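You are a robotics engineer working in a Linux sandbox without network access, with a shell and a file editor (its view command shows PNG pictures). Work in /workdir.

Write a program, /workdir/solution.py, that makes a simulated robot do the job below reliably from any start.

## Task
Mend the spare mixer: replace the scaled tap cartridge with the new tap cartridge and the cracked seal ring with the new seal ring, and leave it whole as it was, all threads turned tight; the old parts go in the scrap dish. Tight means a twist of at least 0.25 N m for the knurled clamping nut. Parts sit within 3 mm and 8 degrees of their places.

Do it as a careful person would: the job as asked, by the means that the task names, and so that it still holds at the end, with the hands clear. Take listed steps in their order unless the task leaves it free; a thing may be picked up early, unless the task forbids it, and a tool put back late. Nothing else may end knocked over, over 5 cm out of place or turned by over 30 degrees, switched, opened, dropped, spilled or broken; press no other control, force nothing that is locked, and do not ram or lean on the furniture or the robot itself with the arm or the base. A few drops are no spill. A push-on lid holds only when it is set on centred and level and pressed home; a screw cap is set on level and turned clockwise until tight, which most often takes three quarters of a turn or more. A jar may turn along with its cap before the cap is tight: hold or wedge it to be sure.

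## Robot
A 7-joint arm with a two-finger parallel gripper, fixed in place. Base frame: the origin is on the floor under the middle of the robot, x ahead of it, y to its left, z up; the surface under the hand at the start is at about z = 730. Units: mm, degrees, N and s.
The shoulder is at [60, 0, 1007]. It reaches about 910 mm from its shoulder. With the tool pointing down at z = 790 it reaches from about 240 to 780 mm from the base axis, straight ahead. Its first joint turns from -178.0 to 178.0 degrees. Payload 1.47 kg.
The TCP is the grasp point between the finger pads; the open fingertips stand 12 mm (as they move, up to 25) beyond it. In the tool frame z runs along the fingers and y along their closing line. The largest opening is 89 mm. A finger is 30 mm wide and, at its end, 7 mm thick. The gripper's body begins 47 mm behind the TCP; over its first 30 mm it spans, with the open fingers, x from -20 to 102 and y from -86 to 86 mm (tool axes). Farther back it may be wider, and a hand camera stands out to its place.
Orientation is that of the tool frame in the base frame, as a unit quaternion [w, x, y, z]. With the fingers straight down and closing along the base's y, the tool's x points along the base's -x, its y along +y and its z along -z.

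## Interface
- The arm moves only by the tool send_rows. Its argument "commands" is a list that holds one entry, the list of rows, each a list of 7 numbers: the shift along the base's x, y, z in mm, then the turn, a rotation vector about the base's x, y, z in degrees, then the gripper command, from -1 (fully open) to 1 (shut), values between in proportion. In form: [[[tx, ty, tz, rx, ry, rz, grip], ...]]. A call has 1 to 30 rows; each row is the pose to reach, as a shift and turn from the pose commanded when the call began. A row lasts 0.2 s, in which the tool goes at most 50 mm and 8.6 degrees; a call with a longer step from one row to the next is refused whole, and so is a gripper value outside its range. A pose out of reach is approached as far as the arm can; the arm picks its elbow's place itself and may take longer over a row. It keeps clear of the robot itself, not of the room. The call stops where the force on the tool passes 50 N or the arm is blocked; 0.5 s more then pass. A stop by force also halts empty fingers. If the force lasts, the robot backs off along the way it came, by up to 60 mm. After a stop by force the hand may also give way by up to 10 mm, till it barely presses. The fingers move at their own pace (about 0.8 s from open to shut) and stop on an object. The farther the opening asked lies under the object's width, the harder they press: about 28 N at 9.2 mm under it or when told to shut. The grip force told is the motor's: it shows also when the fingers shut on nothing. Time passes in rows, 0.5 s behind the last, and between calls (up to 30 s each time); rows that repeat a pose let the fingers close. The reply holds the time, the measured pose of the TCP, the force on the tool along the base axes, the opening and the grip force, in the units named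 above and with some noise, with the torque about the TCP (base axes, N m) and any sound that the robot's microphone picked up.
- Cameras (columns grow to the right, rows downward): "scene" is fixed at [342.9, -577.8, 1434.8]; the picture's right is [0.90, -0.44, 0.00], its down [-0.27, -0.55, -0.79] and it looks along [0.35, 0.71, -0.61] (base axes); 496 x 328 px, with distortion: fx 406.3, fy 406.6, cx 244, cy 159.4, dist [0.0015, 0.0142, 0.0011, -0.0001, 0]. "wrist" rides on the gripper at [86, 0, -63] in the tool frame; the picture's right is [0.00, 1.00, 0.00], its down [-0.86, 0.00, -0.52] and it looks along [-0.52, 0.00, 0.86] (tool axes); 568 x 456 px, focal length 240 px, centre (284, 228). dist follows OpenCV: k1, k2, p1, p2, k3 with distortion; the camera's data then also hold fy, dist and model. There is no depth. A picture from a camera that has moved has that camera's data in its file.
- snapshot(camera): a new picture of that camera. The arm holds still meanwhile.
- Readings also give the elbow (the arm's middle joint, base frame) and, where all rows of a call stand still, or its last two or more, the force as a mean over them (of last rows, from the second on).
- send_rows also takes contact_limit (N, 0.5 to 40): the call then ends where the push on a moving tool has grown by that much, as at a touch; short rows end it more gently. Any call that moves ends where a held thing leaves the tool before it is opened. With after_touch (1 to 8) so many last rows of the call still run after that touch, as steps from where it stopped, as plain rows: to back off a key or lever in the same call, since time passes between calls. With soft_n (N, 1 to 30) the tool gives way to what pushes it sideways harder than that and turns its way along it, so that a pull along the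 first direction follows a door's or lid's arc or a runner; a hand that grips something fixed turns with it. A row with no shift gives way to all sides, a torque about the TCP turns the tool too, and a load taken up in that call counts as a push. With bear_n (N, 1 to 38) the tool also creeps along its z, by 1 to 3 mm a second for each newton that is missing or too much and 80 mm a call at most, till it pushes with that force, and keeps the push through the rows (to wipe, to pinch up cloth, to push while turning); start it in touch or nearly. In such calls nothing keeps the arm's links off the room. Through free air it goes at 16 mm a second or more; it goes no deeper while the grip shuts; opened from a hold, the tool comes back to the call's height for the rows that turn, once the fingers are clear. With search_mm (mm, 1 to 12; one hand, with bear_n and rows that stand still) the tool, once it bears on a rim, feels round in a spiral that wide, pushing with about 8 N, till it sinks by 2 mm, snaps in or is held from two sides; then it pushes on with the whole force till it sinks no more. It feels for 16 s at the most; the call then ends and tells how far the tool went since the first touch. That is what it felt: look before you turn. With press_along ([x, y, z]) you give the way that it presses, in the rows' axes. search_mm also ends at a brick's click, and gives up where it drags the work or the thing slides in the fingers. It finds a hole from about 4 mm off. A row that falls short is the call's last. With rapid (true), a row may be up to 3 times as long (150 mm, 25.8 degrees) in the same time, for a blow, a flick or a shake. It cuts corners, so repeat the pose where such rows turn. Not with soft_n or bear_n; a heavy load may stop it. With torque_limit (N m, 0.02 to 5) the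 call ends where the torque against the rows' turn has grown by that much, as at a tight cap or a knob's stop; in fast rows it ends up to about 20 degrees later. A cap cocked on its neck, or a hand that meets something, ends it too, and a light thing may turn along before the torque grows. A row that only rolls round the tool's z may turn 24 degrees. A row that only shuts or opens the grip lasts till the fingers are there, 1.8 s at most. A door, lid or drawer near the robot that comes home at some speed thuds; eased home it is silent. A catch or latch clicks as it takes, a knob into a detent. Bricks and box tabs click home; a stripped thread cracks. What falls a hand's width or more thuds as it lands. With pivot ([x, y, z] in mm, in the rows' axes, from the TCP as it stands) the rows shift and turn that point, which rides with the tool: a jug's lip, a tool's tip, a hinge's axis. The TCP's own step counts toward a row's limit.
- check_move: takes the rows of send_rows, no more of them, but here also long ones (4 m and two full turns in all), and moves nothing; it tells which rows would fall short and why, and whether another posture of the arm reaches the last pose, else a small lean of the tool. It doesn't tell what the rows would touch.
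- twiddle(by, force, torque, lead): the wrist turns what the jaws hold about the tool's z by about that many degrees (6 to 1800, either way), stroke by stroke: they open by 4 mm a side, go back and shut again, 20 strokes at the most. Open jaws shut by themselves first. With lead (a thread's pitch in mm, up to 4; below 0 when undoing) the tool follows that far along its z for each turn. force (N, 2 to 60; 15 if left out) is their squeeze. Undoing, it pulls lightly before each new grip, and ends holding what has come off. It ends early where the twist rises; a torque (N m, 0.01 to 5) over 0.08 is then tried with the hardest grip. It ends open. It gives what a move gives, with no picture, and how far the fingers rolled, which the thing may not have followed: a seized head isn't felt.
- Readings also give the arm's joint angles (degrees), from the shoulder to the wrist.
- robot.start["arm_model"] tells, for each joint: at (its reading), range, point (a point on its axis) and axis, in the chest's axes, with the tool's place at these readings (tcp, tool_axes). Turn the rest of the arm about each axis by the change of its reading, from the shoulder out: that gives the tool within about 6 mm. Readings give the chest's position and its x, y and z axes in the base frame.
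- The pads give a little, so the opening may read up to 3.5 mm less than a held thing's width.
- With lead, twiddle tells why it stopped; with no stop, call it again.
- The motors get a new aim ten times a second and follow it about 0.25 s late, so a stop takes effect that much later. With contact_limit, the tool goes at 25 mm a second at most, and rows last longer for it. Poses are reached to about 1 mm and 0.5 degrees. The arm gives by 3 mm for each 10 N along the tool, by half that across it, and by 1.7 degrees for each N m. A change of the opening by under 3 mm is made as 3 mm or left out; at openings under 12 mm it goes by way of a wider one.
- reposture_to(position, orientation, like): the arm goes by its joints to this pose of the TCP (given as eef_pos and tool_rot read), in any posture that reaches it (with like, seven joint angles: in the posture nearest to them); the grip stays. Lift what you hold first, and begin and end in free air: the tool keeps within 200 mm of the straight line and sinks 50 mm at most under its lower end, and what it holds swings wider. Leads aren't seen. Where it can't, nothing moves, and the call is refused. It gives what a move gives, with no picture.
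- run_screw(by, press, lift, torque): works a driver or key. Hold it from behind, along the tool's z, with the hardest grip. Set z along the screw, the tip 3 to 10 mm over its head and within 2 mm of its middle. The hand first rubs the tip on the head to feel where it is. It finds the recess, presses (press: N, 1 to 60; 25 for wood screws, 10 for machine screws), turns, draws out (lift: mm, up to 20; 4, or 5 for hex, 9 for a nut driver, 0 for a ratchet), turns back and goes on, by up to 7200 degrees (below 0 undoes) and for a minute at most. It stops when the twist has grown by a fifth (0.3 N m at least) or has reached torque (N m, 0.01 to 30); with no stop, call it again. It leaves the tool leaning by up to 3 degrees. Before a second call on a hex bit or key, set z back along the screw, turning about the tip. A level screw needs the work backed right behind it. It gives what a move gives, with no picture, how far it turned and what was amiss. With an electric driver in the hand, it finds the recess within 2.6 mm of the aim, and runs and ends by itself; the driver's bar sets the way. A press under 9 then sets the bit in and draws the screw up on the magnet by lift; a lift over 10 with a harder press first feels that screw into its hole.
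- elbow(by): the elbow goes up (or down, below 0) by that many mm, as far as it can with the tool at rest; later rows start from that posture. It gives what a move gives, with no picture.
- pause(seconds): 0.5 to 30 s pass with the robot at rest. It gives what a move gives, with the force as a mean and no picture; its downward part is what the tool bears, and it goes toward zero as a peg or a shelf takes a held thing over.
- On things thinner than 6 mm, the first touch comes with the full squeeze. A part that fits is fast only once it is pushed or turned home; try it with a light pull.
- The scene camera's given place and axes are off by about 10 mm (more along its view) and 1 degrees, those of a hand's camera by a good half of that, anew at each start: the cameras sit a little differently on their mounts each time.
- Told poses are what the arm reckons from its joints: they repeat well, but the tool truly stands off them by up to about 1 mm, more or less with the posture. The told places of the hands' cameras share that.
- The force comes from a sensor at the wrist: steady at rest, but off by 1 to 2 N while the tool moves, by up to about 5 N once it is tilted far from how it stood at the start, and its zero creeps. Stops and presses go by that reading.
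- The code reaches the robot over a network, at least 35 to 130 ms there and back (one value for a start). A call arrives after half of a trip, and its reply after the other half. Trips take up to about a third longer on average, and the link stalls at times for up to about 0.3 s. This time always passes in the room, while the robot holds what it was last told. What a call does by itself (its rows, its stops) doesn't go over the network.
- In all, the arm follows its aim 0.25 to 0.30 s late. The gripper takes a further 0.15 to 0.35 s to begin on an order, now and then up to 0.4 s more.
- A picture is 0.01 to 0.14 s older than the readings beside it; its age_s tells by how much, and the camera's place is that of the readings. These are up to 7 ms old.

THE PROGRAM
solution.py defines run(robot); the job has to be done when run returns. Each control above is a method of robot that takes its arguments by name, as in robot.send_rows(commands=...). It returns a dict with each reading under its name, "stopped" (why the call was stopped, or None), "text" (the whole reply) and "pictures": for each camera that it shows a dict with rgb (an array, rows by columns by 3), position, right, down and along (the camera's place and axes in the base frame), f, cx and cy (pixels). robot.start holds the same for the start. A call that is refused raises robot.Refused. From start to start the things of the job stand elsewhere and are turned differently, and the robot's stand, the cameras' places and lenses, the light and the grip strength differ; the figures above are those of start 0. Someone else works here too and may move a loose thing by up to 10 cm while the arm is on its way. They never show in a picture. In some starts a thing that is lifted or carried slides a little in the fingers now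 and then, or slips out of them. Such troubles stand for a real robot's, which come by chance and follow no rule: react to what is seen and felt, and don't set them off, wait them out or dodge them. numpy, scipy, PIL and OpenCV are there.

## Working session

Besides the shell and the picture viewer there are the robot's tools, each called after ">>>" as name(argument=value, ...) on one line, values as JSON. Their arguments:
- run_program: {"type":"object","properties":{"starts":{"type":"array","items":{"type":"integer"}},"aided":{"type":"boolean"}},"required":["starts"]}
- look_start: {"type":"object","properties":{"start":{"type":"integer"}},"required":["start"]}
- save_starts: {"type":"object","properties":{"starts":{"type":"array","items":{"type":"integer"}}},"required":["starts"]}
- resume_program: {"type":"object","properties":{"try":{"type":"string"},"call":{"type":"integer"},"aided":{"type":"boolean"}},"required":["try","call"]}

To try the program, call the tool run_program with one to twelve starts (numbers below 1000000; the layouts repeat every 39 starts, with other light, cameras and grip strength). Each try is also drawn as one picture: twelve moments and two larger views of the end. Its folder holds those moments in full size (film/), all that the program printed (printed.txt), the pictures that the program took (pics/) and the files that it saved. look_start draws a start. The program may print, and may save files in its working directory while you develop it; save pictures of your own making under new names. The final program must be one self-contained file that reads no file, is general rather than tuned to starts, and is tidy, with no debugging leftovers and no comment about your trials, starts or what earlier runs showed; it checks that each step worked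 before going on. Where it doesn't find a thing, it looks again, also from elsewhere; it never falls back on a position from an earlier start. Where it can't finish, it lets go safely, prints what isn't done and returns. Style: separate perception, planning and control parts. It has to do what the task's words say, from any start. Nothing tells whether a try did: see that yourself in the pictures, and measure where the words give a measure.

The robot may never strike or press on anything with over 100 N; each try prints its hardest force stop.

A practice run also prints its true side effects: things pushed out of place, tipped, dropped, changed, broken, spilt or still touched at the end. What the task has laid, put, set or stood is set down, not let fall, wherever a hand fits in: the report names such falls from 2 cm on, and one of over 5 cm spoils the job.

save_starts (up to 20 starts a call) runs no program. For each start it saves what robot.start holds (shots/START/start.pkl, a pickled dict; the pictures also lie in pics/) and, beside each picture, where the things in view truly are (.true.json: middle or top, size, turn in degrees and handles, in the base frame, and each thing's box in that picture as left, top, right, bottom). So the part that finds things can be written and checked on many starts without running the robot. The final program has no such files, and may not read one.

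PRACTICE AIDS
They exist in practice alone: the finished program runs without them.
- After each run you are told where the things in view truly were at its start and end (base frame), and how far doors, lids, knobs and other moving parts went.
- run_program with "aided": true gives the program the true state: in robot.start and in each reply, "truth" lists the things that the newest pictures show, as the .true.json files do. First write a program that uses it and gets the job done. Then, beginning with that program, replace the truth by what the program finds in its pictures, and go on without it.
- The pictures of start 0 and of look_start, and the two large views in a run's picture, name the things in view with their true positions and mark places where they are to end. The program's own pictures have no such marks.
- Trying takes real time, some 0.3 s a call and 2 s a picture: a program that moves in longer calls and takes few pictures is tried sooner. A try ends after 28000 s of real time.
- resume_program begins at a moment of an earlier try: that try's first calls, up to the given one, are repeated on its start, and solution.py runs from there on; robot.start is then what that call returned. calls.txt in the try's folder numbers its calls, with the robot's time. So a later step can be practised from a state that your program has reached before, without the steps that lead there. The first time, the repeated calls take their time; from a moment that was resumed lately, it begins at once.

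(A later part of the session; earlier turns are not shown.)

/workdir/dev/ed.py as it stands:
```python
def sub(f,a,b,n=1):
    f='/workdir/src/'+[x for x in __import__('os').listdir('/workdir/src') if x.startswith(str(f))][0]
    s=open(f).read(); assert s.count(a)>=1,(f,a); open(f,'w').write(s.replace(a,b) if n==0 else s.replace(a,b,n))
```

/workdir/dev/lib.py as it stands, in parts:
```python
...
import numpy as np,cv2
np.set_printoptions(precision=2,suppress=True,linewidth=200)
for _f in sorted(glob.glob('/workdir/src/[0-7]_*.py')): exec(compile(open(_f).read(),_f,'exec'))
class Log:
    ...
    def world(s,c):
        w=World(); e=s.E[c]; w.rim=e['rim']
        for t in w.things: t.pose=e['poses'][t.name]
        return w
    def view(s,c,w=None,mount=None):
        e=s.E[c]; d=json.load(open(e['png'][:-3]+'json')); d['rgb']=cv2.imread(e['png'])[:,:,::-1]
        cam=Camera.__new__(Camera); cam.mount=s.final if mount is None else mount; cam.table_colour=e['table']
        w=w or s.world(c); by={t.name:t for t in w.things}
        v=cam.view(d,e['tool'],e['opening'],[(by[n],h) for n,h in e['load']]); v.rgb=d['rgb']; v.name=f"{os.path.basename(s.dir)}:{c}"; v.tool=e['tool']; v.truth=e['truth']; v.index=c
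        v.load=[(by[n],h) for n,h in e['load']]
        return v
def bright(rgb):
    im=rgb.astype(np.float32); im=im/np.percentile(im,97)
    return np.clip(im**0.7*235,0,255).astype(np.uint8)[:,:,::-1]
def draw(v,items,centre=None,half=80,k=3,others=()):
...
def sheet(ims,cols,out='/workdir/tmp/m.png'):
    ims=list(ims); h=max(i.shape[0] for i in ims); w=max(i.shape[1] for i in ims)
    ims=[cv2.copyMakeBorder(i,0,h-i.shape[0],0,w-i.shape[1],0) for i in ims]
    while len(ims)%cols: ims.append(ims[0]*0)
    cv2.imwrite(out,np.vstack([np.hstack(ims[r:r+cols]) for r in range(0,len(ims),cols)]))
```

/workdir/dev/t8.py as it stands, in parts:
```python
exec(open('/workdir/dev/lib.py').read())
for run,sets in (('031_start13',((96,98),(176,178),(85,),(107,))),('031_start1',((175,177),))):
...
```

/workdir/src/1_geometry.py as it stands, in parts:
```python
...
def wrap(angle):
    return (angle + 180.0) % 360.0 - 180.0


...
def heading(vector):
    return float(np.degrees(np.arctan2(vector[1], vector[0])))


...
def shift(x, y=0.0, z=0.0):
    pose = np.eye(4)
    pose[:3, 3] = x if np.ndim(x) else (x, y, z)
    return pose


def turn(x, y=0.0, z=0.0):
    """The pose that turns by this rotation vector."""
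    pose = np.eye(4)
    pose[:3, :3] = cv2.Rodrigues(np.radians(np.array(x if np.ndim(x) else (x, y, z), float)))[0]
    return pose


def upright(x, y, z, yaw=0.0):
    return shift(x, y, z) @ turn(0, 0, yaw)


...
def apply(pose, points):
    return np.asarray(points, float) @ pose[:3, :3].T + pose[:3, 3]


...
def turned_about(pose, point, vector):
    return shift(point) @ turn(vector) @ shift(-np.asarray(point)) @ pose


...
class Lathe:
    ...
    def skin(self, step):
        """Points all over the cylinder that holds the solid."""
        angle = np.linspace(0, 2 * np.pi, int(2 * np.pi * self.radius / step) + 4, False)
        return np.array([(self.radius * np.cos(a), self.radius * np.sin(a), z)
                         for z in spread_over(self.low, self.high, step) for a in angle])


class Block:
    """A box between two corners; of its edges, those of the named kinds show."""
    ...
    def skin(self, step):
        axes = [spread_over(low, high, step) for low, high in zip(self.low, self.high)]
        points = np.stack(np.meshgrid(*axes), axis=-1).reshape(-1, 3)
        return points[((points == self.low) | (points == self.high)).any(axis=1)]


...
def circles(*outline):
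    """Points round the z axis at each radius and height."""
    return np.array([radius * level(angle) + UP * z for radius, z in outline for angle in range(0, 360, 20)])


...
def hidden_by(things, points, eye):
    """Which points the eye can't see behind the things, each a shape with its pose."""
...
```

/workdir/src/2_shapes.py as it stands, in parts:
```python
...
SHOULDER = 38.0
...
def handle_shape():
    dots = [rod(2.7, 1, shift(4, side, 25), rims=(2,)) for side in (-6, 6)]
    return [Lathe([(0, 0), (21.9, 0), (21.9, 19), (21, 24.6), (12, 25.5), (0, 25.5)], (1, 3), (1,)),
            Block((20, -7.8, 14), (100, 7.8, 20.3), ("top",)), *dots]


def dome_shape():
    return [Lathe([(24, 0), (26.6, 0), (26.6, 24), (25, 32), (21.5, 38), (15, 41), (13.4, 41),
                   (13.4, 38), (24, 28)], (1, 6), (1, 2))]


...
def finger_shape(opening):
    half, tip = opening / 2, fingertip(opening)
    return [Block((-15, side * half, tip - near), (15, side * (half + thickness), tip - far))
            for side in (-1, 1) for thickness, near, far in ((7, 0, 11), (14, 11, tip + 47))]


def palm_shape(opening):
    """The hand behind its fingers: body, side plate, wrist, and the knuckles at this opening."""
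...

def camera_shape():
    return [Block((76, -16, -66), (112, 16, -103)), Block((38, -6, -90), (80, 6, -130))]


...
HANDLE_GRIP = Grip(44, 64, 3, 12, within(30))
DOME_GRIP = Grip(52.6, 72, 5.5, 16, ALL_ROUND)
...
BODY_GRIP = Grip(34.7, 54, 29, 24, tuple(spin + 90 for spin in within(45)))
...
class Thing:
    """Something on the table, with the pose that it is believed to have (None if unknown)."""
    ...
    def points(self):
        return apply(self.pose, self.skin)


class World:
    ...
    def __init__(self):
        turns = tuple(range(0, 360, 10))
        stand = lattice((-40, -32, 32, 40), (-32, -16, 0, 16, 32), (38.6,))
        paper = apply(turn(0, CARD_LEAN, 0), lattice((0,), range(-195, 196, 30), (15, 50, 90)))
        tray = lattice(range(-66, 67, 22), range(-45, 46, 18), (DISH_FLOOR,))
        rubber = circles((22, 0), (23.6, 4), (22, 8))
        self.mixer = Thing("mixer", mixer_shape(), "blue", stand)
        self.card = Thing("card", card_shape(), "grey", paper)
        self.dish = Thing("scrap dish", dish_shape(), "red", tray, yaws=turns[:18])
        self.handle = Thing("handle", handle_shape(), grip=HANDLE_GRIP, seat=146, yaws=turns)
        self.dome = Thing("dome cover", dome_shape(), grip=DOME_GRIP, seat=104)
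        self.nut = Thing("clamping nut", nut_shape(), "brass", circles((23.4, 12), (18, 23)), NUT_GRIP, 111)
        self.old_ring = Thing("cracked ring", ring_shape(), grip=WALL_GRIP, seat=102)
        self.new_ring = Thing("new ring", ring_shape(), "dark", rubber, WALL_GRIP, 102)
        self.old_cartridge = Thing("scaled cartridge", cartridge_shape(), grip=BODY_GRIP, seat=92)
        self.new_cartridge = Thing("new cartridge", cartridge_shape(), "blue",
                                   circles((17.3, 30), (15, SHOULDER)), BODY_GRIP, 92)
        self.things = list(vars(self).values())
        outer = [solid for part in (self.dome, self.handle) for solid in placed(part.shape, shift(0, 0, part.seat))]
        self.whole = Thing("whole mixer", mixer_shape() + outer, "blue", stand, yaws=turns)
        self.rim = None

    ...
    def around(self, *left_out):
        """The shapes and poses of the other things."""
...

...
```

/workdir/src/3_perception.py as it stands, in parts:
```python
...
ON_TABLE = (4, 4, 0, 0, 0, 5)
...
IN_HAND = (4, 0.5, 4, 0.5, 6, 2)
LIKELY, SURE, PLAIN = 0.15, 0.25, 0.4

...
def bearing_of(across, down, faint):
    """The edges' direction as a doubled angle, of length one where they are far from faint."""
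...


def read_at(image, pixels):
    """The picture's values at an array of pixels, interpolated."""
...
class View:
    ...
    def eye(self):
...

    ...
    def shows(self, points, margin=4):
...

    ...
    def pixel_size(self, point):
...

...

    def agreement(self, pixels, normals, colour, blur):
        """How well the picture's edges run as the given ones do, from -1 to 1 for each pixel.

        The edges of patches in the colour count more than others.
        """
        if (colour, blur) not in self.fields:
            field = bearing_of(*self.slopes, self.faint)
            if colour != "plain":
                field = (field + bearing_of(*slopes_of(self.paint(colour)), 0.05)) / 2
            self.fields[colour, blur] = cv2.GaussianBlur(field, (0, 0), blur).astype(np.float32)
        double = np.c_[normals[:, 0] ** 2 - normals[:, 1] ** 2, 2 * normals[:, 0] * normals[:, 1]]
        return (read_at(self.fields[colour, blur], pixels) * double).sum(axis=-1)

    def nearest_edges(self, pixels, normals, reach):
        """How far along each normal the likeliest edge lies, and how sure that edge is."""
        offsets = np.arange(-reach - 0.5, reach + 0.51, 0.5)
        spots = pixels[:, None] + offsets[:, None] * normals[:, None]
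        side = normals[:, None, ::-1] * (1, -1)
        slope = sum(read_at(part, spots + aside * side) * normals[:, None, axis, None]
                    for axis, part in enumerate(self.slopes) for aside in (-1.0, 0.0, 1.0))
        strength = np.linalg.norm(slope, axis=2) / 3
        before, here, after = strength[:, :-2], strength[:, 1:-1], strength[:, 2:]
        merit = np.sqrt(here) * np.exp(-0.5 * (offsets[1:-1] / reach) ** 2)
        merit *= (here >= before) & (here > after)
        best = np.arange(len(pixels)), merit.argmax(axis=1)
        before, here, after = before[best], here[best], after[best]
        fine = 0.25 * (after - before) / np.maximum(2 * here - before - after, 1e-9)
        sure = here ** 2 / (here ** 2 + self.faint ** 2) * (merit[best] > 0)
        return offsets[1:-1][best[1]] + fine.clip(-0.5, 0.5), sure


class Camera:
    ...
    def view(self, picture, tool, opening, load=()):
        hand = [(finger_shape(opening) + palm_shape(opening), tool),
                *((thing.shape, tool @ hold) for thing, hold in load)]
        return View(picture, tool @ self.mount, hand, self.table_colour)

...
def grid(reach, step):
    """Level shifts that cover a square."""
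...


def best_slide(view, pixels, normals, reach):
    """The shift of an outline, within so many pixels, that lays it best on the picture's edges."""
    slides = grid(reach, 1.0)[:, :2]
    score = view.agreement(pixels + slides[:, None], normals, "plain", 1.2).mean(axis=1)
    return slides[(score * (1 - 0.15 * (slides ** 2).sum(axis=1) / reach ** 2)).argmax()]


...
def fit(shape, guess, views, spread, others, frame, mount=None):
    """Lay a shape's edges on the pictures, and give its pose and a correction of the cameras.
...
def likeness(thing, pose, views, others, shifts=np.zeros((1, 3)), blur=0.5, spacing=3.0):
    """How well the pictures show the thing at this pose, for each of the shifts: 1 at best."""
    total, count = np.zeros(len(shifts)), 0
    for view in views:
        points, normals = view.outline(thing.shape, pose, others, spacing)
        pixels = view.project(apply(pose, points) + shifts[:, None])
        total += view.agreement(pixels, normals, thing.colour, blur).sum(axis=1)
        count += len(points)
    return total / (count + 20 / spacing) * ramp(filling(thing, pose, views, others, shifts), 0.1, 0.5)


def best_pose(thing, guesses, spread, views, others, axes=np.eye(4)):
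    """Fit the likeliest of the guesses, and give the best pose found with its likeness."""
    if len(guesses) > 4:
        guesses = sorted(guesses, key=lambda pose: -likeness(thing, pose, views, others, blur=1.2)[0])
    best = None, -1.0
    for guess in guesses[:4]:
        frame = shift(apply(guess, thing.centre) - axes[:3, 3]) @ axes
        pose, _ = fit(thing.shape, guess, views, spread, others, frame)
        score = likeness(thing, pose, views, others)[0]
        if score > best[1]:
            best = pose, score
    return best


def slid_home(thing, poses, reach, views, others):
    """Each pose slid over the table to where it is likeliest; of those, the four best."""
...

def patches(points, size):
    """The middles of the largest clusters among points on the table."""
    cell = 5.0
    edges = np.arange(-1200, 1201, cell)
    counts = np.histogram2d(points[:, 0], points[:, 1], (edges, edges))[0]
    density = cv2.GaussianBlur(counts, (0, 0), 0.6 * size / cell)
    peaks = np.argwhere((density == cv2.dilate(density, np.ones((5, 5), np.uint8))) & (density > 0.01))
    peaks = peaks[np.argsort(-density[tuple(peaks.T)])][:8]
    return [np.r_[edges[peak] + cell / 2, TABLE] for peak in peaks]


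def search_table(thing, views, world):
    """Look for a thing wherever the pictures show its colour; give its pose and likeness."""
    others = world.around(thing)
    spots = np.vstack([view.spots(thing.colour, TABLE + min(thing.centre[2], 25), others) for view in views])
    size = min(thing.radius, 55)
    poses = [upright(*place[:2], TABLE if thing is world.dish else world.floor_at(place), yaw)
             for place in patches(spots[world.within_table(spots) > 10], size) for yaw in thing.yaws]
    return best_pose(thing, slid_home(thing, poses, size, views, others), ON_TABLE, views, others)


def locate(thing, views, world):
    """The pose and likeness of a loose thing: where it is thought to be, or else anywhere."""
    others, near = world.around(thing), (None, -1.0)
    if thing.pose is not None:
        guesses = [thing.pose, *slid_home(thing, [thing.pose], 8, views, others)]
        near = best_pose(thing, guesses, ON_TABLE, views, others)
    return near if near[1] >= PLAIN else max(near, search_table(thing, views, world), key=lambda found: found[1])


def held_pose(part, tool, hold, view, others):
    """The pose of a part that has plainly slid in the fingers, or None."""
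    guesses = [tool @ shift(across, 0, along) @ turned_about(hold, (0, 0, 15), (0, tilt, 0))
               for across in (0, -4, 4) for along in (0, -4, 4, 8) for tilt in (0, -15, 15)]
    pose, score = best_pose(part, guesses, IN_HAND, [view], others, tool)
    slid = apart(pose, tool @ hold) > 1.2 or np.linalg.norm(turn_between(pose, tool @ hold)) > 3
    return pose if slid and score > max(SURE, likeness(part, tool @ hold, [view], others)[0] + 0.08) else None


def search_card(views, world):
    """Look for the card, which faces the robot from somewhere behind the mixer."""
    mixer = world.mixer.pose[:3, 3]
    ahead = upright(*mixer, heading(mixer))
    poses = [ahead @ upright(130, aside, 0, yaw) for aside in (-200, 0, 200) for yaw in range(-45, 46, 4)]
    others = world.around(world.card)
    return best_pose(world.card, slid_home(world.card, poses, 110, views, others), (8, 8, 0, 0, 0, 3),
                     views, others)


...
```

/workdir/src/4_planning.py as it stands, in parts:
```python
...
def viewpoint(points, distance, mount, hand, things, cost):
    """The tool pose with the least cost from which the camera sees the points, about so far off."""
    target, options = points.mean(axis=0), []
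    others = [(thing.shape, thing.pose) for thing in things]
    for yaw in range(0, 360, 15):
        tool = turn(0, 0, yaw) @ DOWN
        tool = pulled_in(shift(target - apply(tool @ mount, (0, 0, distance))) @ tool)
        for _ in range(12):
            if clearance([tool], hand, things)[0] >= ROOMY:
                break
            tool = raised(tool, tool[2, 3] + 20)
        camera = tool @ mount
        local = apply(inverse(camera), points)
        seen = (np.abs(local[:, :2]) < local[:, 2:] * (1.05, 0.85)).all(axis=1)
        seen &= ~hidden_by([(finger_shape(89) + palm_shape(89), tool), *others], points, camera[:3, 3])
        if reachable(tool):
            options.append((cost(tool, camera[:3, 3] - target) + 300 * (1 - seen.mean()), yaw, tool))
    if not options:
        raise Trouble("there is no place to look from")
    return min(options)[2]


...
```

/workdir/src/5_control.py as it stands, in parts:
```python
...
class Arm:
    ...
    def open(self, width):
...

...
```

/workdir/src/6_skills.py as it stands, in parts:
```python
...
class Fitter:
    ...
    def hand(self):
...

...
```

View /workdir/tmp/m.png

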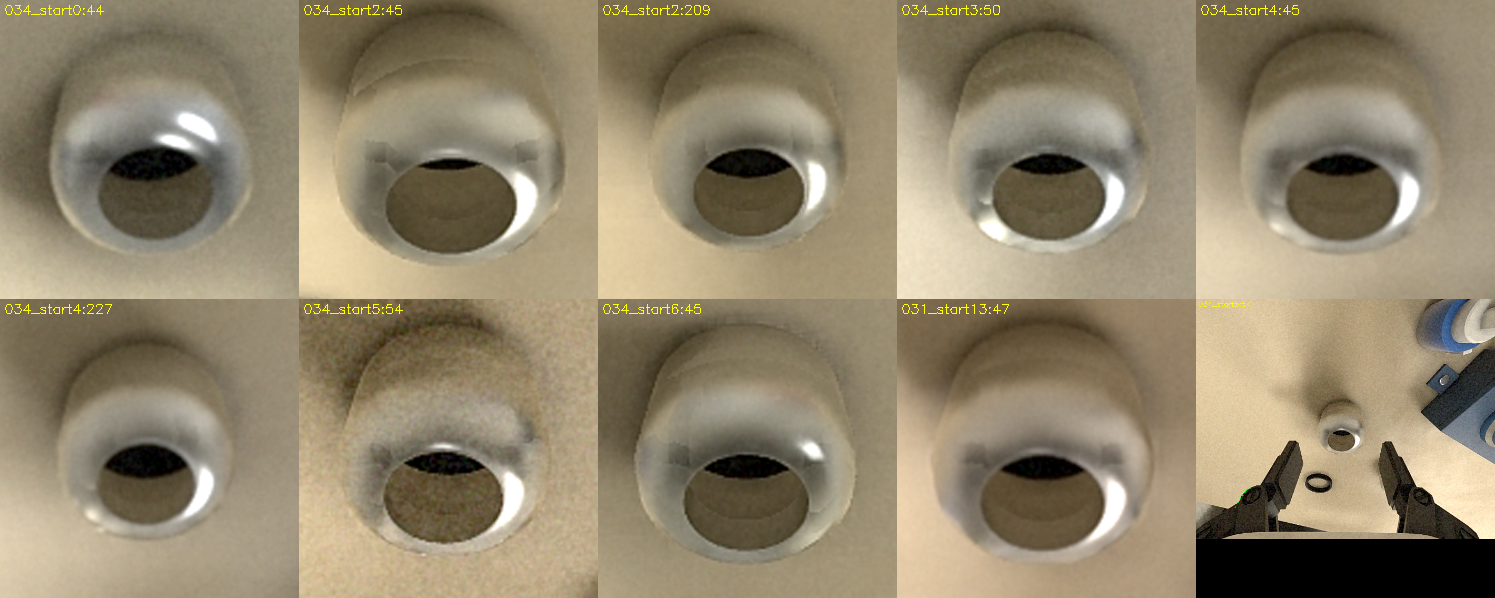

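```bash
cd /workdir && cat > dev/t10.py <<'E'
exec(open('/workdir/dev/lib.py').read())
ims=[]
L=Log('034_start2'); seen=set()
for c,e in L.E.items():
    k=int(e['opening']//16)
    if k in seen or c==0: continue
    seen.add(k); v=L.view(c); v.load=[]
    px=np.argwhere(np.ones((114,142)))[:,::-1]*4.0
    rays=np.c_[(px-v.centre)/v.focal,np.ones(len(px))]@v.camera[:3,:3].T
    h=hidden_by(v.hand[:1],v.eye+rays*300,v.eye)
    im=bright(v.rgb).copy()
    for p in px[h].astype(int): cv2.circle(im,tuple(p),0,(0,255,0),1)
    cv2.putText(im,str(e['opening']),(4,214),0,0.6,(0,255,255),1)
    ims.append(im[200:])
sheet(ims,2)
E
python3 dev/t10.py
```

```text
(no output)
```

View /workdir/tmp/m.png

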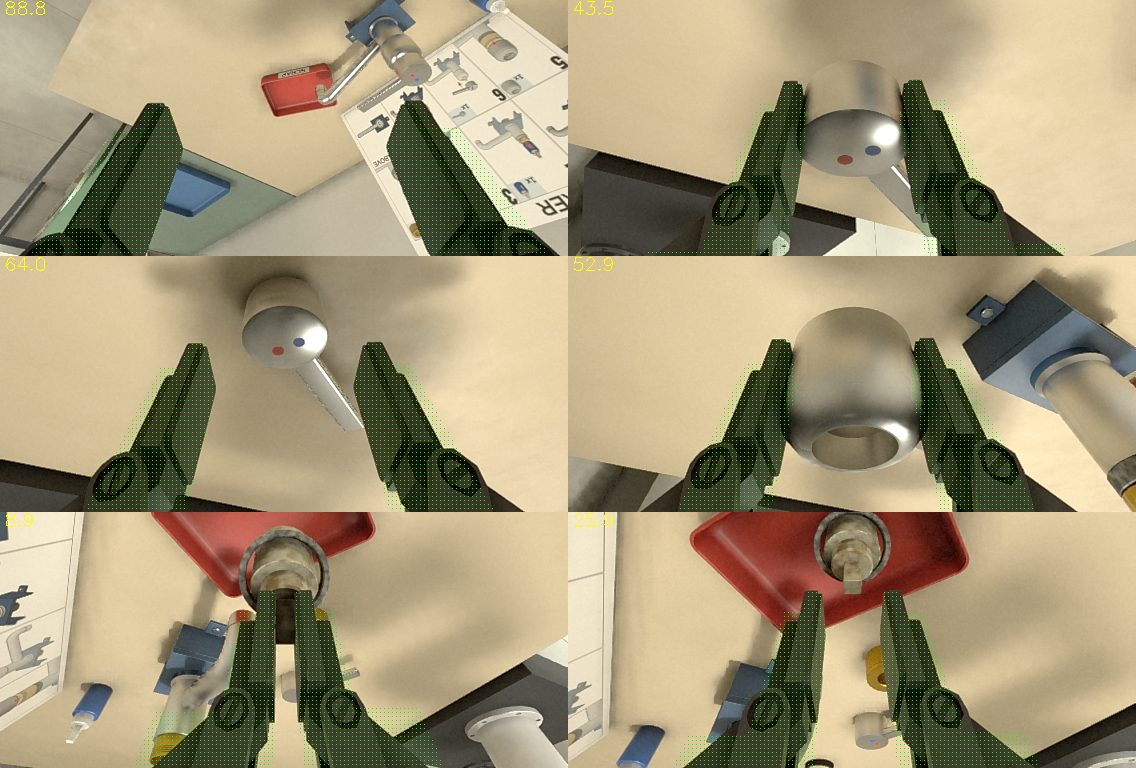

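```bash
cd /workdir && python3 - <<'E'
exec(open('dev/ed.py').read())
sub(2,'''def camera_shape():''','''def blind_shape(opening):
    """What hides the scene from the hand's camera, with some to spare round the knuckles."""
    depth = -42 - 0.33 * opening
    return finger_shape(opening) + [Block((-12, side * opening / 2, depth + 38), (12, side * 130, depth - 12))
                                    for side in (-1, 1)] + palm_shape(opening)[:1]


def camera_shape():''')
sub(3,'[(finger_shape(opening) + palm_shape(opening), tool),','[(blind_shape(opening), tool),')
sub(4,'[(finger_shape(89) + palm_shape(89), tool), *others]','[(blind_shape(89), tool), *others]')
s=open('src/3_perception.py').read()
a=s.index('def best_pose('); b=s.index('def patches(')
s=s[:a]+'''def best_pose(thing, guesses, shifts, spread, views, others, axes=np.eye(4)):
    """Slide each guess to where it is likeliest, fit the best few, and give a pose and its likeness."""
    slid = []
    for guess in guesses:
        scores = likeness(thing, guess, views, others, shifts, 1.2, max(4.0, thing.radius / 20))
        slid.append((-scores.max(), len(slid), shift(shifts[scores.argmax()]) @ guess))
    best = None, -1.0
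    for _, _, guess in sorted(slid)[:4]:
        frame = shift(apply(guess, thing.centre) - axes[:3, 3]) @ axes
        pose, _ = fit(thing.shape, guess, views, spread, others, frame)
        score = likeness(thing, pose, views, others)[0]
        if score > best[1]:
            best = pose, score
    return best


def pose_on_table(thing, guesses, reach, views, others):
    """The best pose and its likeness for a thing that lies within this reach of one of the guesses."""
    size = min((view.pixel_size(guess[:3, 3]) for view in views for guess in guesses), default=1.0)
    return best_pose(thing, guesses, grid(reach, max(1.5 * size, reach / 20)), ON_TABLE, views, others)


'''+s[b:]
s=s.replace('''    return best_pose(thing, slid_home(thing, poses, size, views, others), ON_TABLE, views, others)''','''    return pose_on_table(thing, poses, size, views, others)''')
s=s.replace('''        guesses = [thing.pose, *slid_home(thing, [thing.pose], 8, views, others)]
        near = best_pose(thing, guesses, ON_TABLE, views, others)
''','''        guesses = [thing.pose @ turn(0, 0, yaw) for yaw in thing.yaws if abs(wrap(yaw)) <= 45]
        near = pose_on_table(thing, guesses, 8, views, others)
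''')
a=s.index('def held_pose('); b=s.index('def search_card(')
s=s[:a]+'''def held_pose(part, tool, hold, view, others):
    """The pose of a part that has plainly slid in the fingers, or None."""
    guesses = [tool @ turned_about(hold, (0, 0, 15), (0, tilt, 0)) for tilt in range(-30, 31, 5)]
    shifts = grid(12, 0.8)[:, (0, 2, 1)] @ tool[:3, :3].T
    pose, score = best_pose(part, guesses, shifts, IN_HAND, [view], others, tool)
    kept = likeness(part, tool @ hold, [view], others, shifts[np.linalg.norm(shifts, axis=1) < 1.3]).max()
    return pose if score > max(SURE, kept + 0.08) else None


'''+s[b:]
s=s.replace('''    others = world.around(world.card)
    return best_pose(world.card, slid_home(world.card, poses, 110, views, others), (8, 8, 0, 0, 0, 3),
                     views, others)''','''    return pose_on_table(world.card, poses, 110, views, world.around(world.card))''')
s=s.replace("count + 20 / spacing","count + 50 / spacing")
open('src/3_perception.py','w').write(s)
sub(2,'''                                   circles((17.3, 30), (15, SHOULDER)), BODY_GRIP, 92)''','''                                   circles((17.3, 30), (15, SHOULDER)), BODY_GRIP, 92, square)''')
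sub(2,'grip=BODY_GRIP, seat=92)','grip=BODY_GRIP, seat=92, yaws=square)')
sub(2,'''        turns = tuple(range(0, 360, 10))
''','''        turns, square = tuple(range(0, 360, 10)), tuple(range(-30, 46, 15))
''')
E
cat > dev/bench.py <<'E'
# bench.py runs... : locate benchmark on logged views
exec(open('/workdir/dev/lib.py').read())
exec(os.environ.get('PRE',''))
rng=np.random.default_rng(0); res={}
only=os.environ.get('ONLY')
for d in [d for r in sys.argv[1:] for d in sorted(glob.glob(f'/workdir/runs/{r}_*'))]:
    L=Log(os.path.basename(d)); cs=list(L.E)[3:]
    for c in cs[::int(os.environ.get('STEP',3))]:
        w=L.world(c); v=L.view(c,w); held=[t.name for t,h in v.load]
        exec(os.environ.get('POST',''))
        tp={t:true_pose(t,v.truth) for t in w.things}
        for t,p in tp.items():
            if p is not None and t.name not in held: t.pose=p
        for t,p in tp.items():
            if p is None or t.name in held or t is w.old_ring or p[2,3]>740 or (only and only not in t.name): continue
            o=w.around(t); pts=t.points[::5]
            vis=(v.shows(pts)&~hidden_by([*v.hand,*o],pts,v.eye)).mean(); dist=np.linalg.norm(t.middle-v.eye)
            if vis<0.8 or dist>400: continue
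            t.pose=shift(*rng.normal(0,2.5,2),0)@p@turn(0,0,rng.normal(0,5 if len(t.yaws)!=6 else 20))
            g=[t.pose@turn(0,0,y) for y in t.yaws if abs(wrap(y))<=45]
            q,s=pose_on_table(t,g,8,[v],o); t.pose=None
            e=np.linalg.norm(apply(q,t.centre)-apply(p,t.centre)); ye=0 if t.round else abs((heading(q[:3,0])-heading(p[:3,0])+45)%90-45)
            sf=ef=fs=np.nan
            if os.environ.get('FAR'):
                f,sf=search_table(t,[v],w); ef=99 if f is None else np.linalg.norm(apply(f,t.centre)-apply(p,t.centre))
                big=Thing('x',[Block(t.skin.min(0)-8,t.skin.max(0)+8)]); big.pose=p; w.things.append(big)
                fs=search_table(t,[v],w)[1]; w.things.pop()
            t.pose=p; res.setdefault(t.name,[]).append((dist,s,e,ye,sf,ef,fs,v.name))
for n,r in res.items():
    a=np.array([x[:7] for x in r],float)
    for lo,hi in ((0,220),(220,400)):
        b=a[(a[:,0]>=lo)&(a[:,0]<hi)]
        if len(b): print(f"{n:17s} <{hi} n={len(b):3d} score",np.percentile(b[:,1],(0,10,50)),'err',np.percentile(b[:,2],(50,90,100)),'yaw',np.percentile(b[:,3],(90,100)).round(0),'far ok %.2f'%np.mean(b[:,5]<5),'false',np.percentile(b[:,6],(90,100)))
    print('    worst',[(x[7][4:],round(x[1],2),round(x[2],1)) for x in sorted(r,key=lambda x:x[1]-0.03*x[2])[:3]],[(x[7][4:],round(x[6],2)) for x in sorted(r,key=lambda x:-x[6])[:1]])
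E
cat >> dev/lib.py <<'E'
NAMES = {"handle": "tap handle", "dome cover": "dome cover", "clamping nut": "knurled clamping nut", "cracked ring": "cracked seal ring",
         "new ring": "new seal ring", "scaled cartridge": "scaled tap cartridge", "new cartridge": "new tap cartridge", "scrap dish": "scrap dish"}
def true_pose(t,truth):
    r=truth.get(NAMES.get(t.name))
    if not r or r.get('tilt',0)>2: return None
    if t.name=='scrap dish':
        c=r.get('top',r.get('centre')); return upright(c[0],c[1],730,r['yaw'])
    return shift(np.array(r['centre'],float))@turn(0,0,r['yaw'])@shift(-t.centre)
E
sed -i 's/np.set_printoptions(precision=2,suppress=True,linewidth=200)/np.set_printoptions(precision=2,suppress=True,linewidth=200,legacy="1.25")/' dev/lib.py
time FAR=1 STEP=4 python3 dev/bench.py 034 2>&1 | tail -30
```

```text
scrap dish        <220 n=  7 score [0.28 0.32 0.39] err [0.56 1.7  2.37] yaw [2. 3.] far ok 1.00 false [-1. -1.]
scrap dish        <400 n=  6 score [0.23 0.29 0.35] err [0.92 4.04 5.38] yaw [3. 5.] far ok 1.00 false [-1. -1.]
    worst [('start4:135', 0.23, 5.4), ('start3:139', 0.28, 2.4), ('start0:8', 0.36, 2.7)] [('start0:8', -1.0)]
new ring          <220 n=  1 score [0.5 0.5 0.5] err [1.18 1.18 1.18] yaw [0. 0.] far ok 1.00 false [0.03 0.03]
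new ring          <400 n=  7 score [0.44 0.44 0.45] err [1.29 2.38 2.61] yaw [0. 0.] far ok 1.00 false [0.2  0.27]
    worst [('start5:123', 0.44, 2.6), ('start5:9', 0.44, 1.3), ('start5:101', 0.45, 1.3)] [('start5:123', 0.27)]
dome cover        <220 n=  1 score [0.41 0.41 0.41] err [1.61 1.61 1.61] yaw [0. 0.] far ok 1.00 false [0.23 0.23]
dome cover        <400 n= 10 score [0.26 0.27 0.28] err [1.56 2.17 2.35] yaw [0. 0.] far ok 0.70 false [0.23 0.24]
    worst [('start0:138', 0.26, 2.1), ('start0:130', 0.27, 2.1), ('start0:110', 0.28, 2.3)] [('start2:117', 0.24)]
scaled cartridge  <220 n=  7 score [0.22 0.27 0.33] err [0.67 1.42 1.95] yaw [3. 4.] far ok 0.43 false [0.15 0.16]
scaled cartridge  <400 n=  1 score [0.32 0.32 0.32] err [1.98 1.98 1.98] yaw [42. 42.] far ok 1.00 false [0. 0.]
    worst [('start5:141', 0.22, 1.1), ('start0:138', 0.3, 2.0), ('start3:175', 0.32, 2.0)] [('start4:135', 0.16)]
new cartridge     <220 n=  9 score [0.3  0.3  0.31] err [1.01 1.82 2.3 ] yaw [7. 9.] far ok 1.00 false [0.11 0.22]
new cartridge     <400 n=  6 score [0.29 0.31 0.35] err [0.69 1.39 1.99] yaw [4. 6.] far ok 1.00 false [0.05 0.07]
    worst [('start5:86', 0.3, 2.3), ('start5:165', 0.3, 1.1), ('start5:161', 0.3, 1.1)] [('start4:145', 0.22)]
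handle            <400 n=  8 score [0.35 0.35 0.41] err [1.37 2.78 2.82] yaw [2. 3.] far ok 1.00 false [0.28 0.3 ]
    worst [('start2:132', 0.35, 2.8), ('start5:123', 0.35, 0.7), ('start3:116', 0.39, 1.5)] [('start4:170', 0.3)]
clamping nut      <400 n=  6 score [0.45 0.45 0.48] err [1.06 2.5  2.88] yaw [0. 0.] far ok 1.00 false [0.06 0.06]
    worst [('start6:143', 0.45, 2.9), ('start3:175', 0.45, 1.2), ('start5:123', 0.5, 2.1)] [('start4:135', 0.06)]
real	1m35.175s
user	1m33.312s
sys	0m2.043s
```

```bash
cd /workdir && python3 - <<'E'
exec(open('dev/ed.py').read())
sub(2,'''Thing("handle", handle_shape(), grip=HANDLE_GRIP, seat=146, yaws=turns)''','''Thing("handle", handle_shape(), "grey", circles((10, 25.5), (18, 25)), HANDLE_GRIP, 146, turns)''')
sub(2,'''Thing("dome cover", dome_shape(), grip=DOME_GRIP, seat=104)''','''Thing("dome cover", dome_shape(), "grey", circles((16, 40.6), (20, 38.7)), DOME_GRIP, 104)''')
sub(3,'''            if colour != "plain":
''','''            if colour in BLEND:
''')
sub(3,'''LIKELY, SURE''','''BLEND = ("blue", "red", "brass", "dark")
LIKELY, SURE''')
E
(FAR=1 STEP=4 python3 dev/bench.py 034 > tmp/a.txt 2>&1 &  PRE='BLEND=()' FAR=1 STEP=4 python3 dev/bench.py 034 > tmp/b.txt 2>&1; wait); grep -E "dome|handle" -A0 tmp/a.txt; echo; cat tmp/b.txt
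```

```text
dome cover        <220 n=  1 score [0.41 0.41 0.41] err [1.61 1.61 1.61] yaw [0. 0.] far ok 1.00 false [0.17 0.17]
dome cover        <400 n= 10 score [0.26 0.27 0.28] err [1.56 2.17 2.35] yaw [0. 0.] far ok 1.00 false [0.21 0.24]
--
handle            <400 n=  8 score [0.35 0.35 0.41] err [1.37 2.78 2.82] yaw [2. 3.] far ok 1.00 false [0.2  0.23]

scrap dish        <220 n=  7 score [0.35 0.41 0.48] err [0.52 1.84 2.73] yaw [2. 4.] far ok 1.00 false [-1. -1.]
scrap dish        <400 n=  6 score [0.31 0.36 0.44] err [0.92 4.28 5.85] yaw [4. 7.] far ok 1.00 false [-1. -1.]
    worst [('start4:135', 0.31, 5.9), ('start3:139', 0.35, 2.7), ('start0:8', 0.45, 2.7)] [('start0:8', -1.0)]
new ring          <220 n=  1 score [0.56 0.56 0.56] err [1.18 1.18 1.18] yaw [0. 0.] far ok 1.00 false [0.03 0.03]
new ring          <400 n=  7 score [0.45 0.46 0.48] err [1.29 2.38 2.61] yaw [0. 0.] far ok 1.00 false [0.22 0.26]
    worst [('start5:123', 0.46, 2.6), ('start5:9', 0.45, 1.3), ('start5:101', 0.46, 1.3)] [('start5:123', 0.26)]
dome cover        <220 n=  1 score [0.41 0.41 0.41] err [1.61 1.61 1.61] yaw [0. 0.] far ok 1.00 false [0.17 0.17]
dome cover        <400 n= 10 score [0.26 0.27 0.28] err [1.56 2.17 2.35] yaw [0. 0.] far ok 1.00 false [0.21 0.24]
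    worst [('start0:138', 0.26, 2.1), ('start0:130', 0.27, 2.1), ('start0:110', 0.28, 2.3)] [('start2:117', 0.24)]
scaled cartridge  <220 n=  7 score [0.22 0.27 0.33] err [0.67 1.42 1.95] yaw [3. 4.] far ok 0.43 false [0.15 0.16]
scaled cartridge  <400 n=  1 score [0.32 0.32 0.32] err [1.98 1.98 1.98] yaw [42. 42.] far ok 1.00 false [0. 0.]
    worst [('start5:141', 0.22, 1.1), ('start0:138', 0.3, 2.0), ('start3:175', 0.32, 2.0)] [('start4:135', 0.16)]
new cartridge     <220 n=  9 score [0.39 0.39 0.46] err [1.01 1.8  2.15] yaw [1. 1.] far ok 1.00 false [0.17 0.31]
new cartridge     <400 n=  6 score [0.35 0.41 0.49] err [0.69 1.39 1.99] yaw [4. 6.] far ok 1.00 false [0.06 0.07]
    worst [('start3:8', 0.35, 0.4), ('start5:165', 0.39, 1.1), ('start5:161', 0.39, 1.1)] [('start4:145', 0.31)]
handle            <400 n=  8 score [0.35 0.35 0.41] err [1.37 2.78 2.82] yaw [2. 3.] far ok 1.00 false [0.2  0.23]
    worst [('start2:132', 0.35, 2.8), ('start5:123', 0.35, 0.7), ('start3:116', 0.39, 1.5)] [('start2:155', 0.23)]
clamping nut      <400 n=  6 score [0.53 0.54 0.61] err [1.06 2.5  2.88] yaw [0. 0.] far ok 1.00 false [0.08 0.08]
    worst [('start6:143', 0.53, 2.9), ('start3:175', 0.56, 1.2), ('start5:123', 0.6, 2.1)] [('start2:132', 0.08)]
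```

```bash
cd /workdir && python3 - <<'E'
exec(open('dev/ed.py').read())
sub(3,'''BLEND = ("blue", "red", "brass", "dark")
''','')
s=open('src/3_perception.py').read()
a=s.index('    def agreement('); b=s.index('    def nearest_edges(')
s=s[:a]+'''    def agreement(self, pixels, normals, blur):
        """How well the picture's edges run as the given ones do, from -1 to 1 for each pixel."""
        if blur not in self.fields:
            field = bearing_of(*self.slopes, self.faint)
            self.fields[blur] = cv2.GaussianBlur(field, (0, 0), blur).astype(np.float32)
        double = np.c_[normals[:, 0] ** 2 - normals[:, 1] ** 2, 2 * normals[:, 0] * normals[:, 1]]
        return (read_at(self.fields[blur], pixels) * double).sum(axis=-1)

'''+s[b:]
s=s.replace('normals, "plain", 1.2)','normals, 1.2)').replace('normals, thing.colour, blur)','normals, blur)')
open('src/3_perception.py','w').write(s)
E
cat > dev/t10.py <<'E'
exec(open('/workdir/dev/lib.py').read())
ims=[]
for run,c,n in (('034_start4',145,'new_cartridge'),('034_start5',123,'new_ring'),('034_start2',117,'dome'),('034_start2',155,'handle')):
    L=Log(run); w=L.world(c); v=L.view(c,w); t=getattr(w,n); held=[x.name for x,h in v.load]
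    for x in w.things:
        p=true_pose(x,v.truth)
        if p is not None and x.name not in held: x.pose=p
    big=Thing('x',[Block(t.skin.min(0)-8,t.skin.max(0)+8)]); big.pose=t.pose; t.pose=None; w.things.append(big)
    p,q=search_table(t,[v],w); print(q,p[:3,3])
    ims.append(draw(v,[(t.shape,p)],None,0,1.2,others=w.around()))
sheet(ims,2)
E
python3 dev/t10.py
```

```text
0.31039142901709565 [688.94  21.68 730.  ]
0.2646320854917782 [623.   -59.55 730.  ]
0.24194863107676343 [645.49 267.86 730.  ]
0.22960666916324193 [ 487.02 -594.18  730.  ]
```

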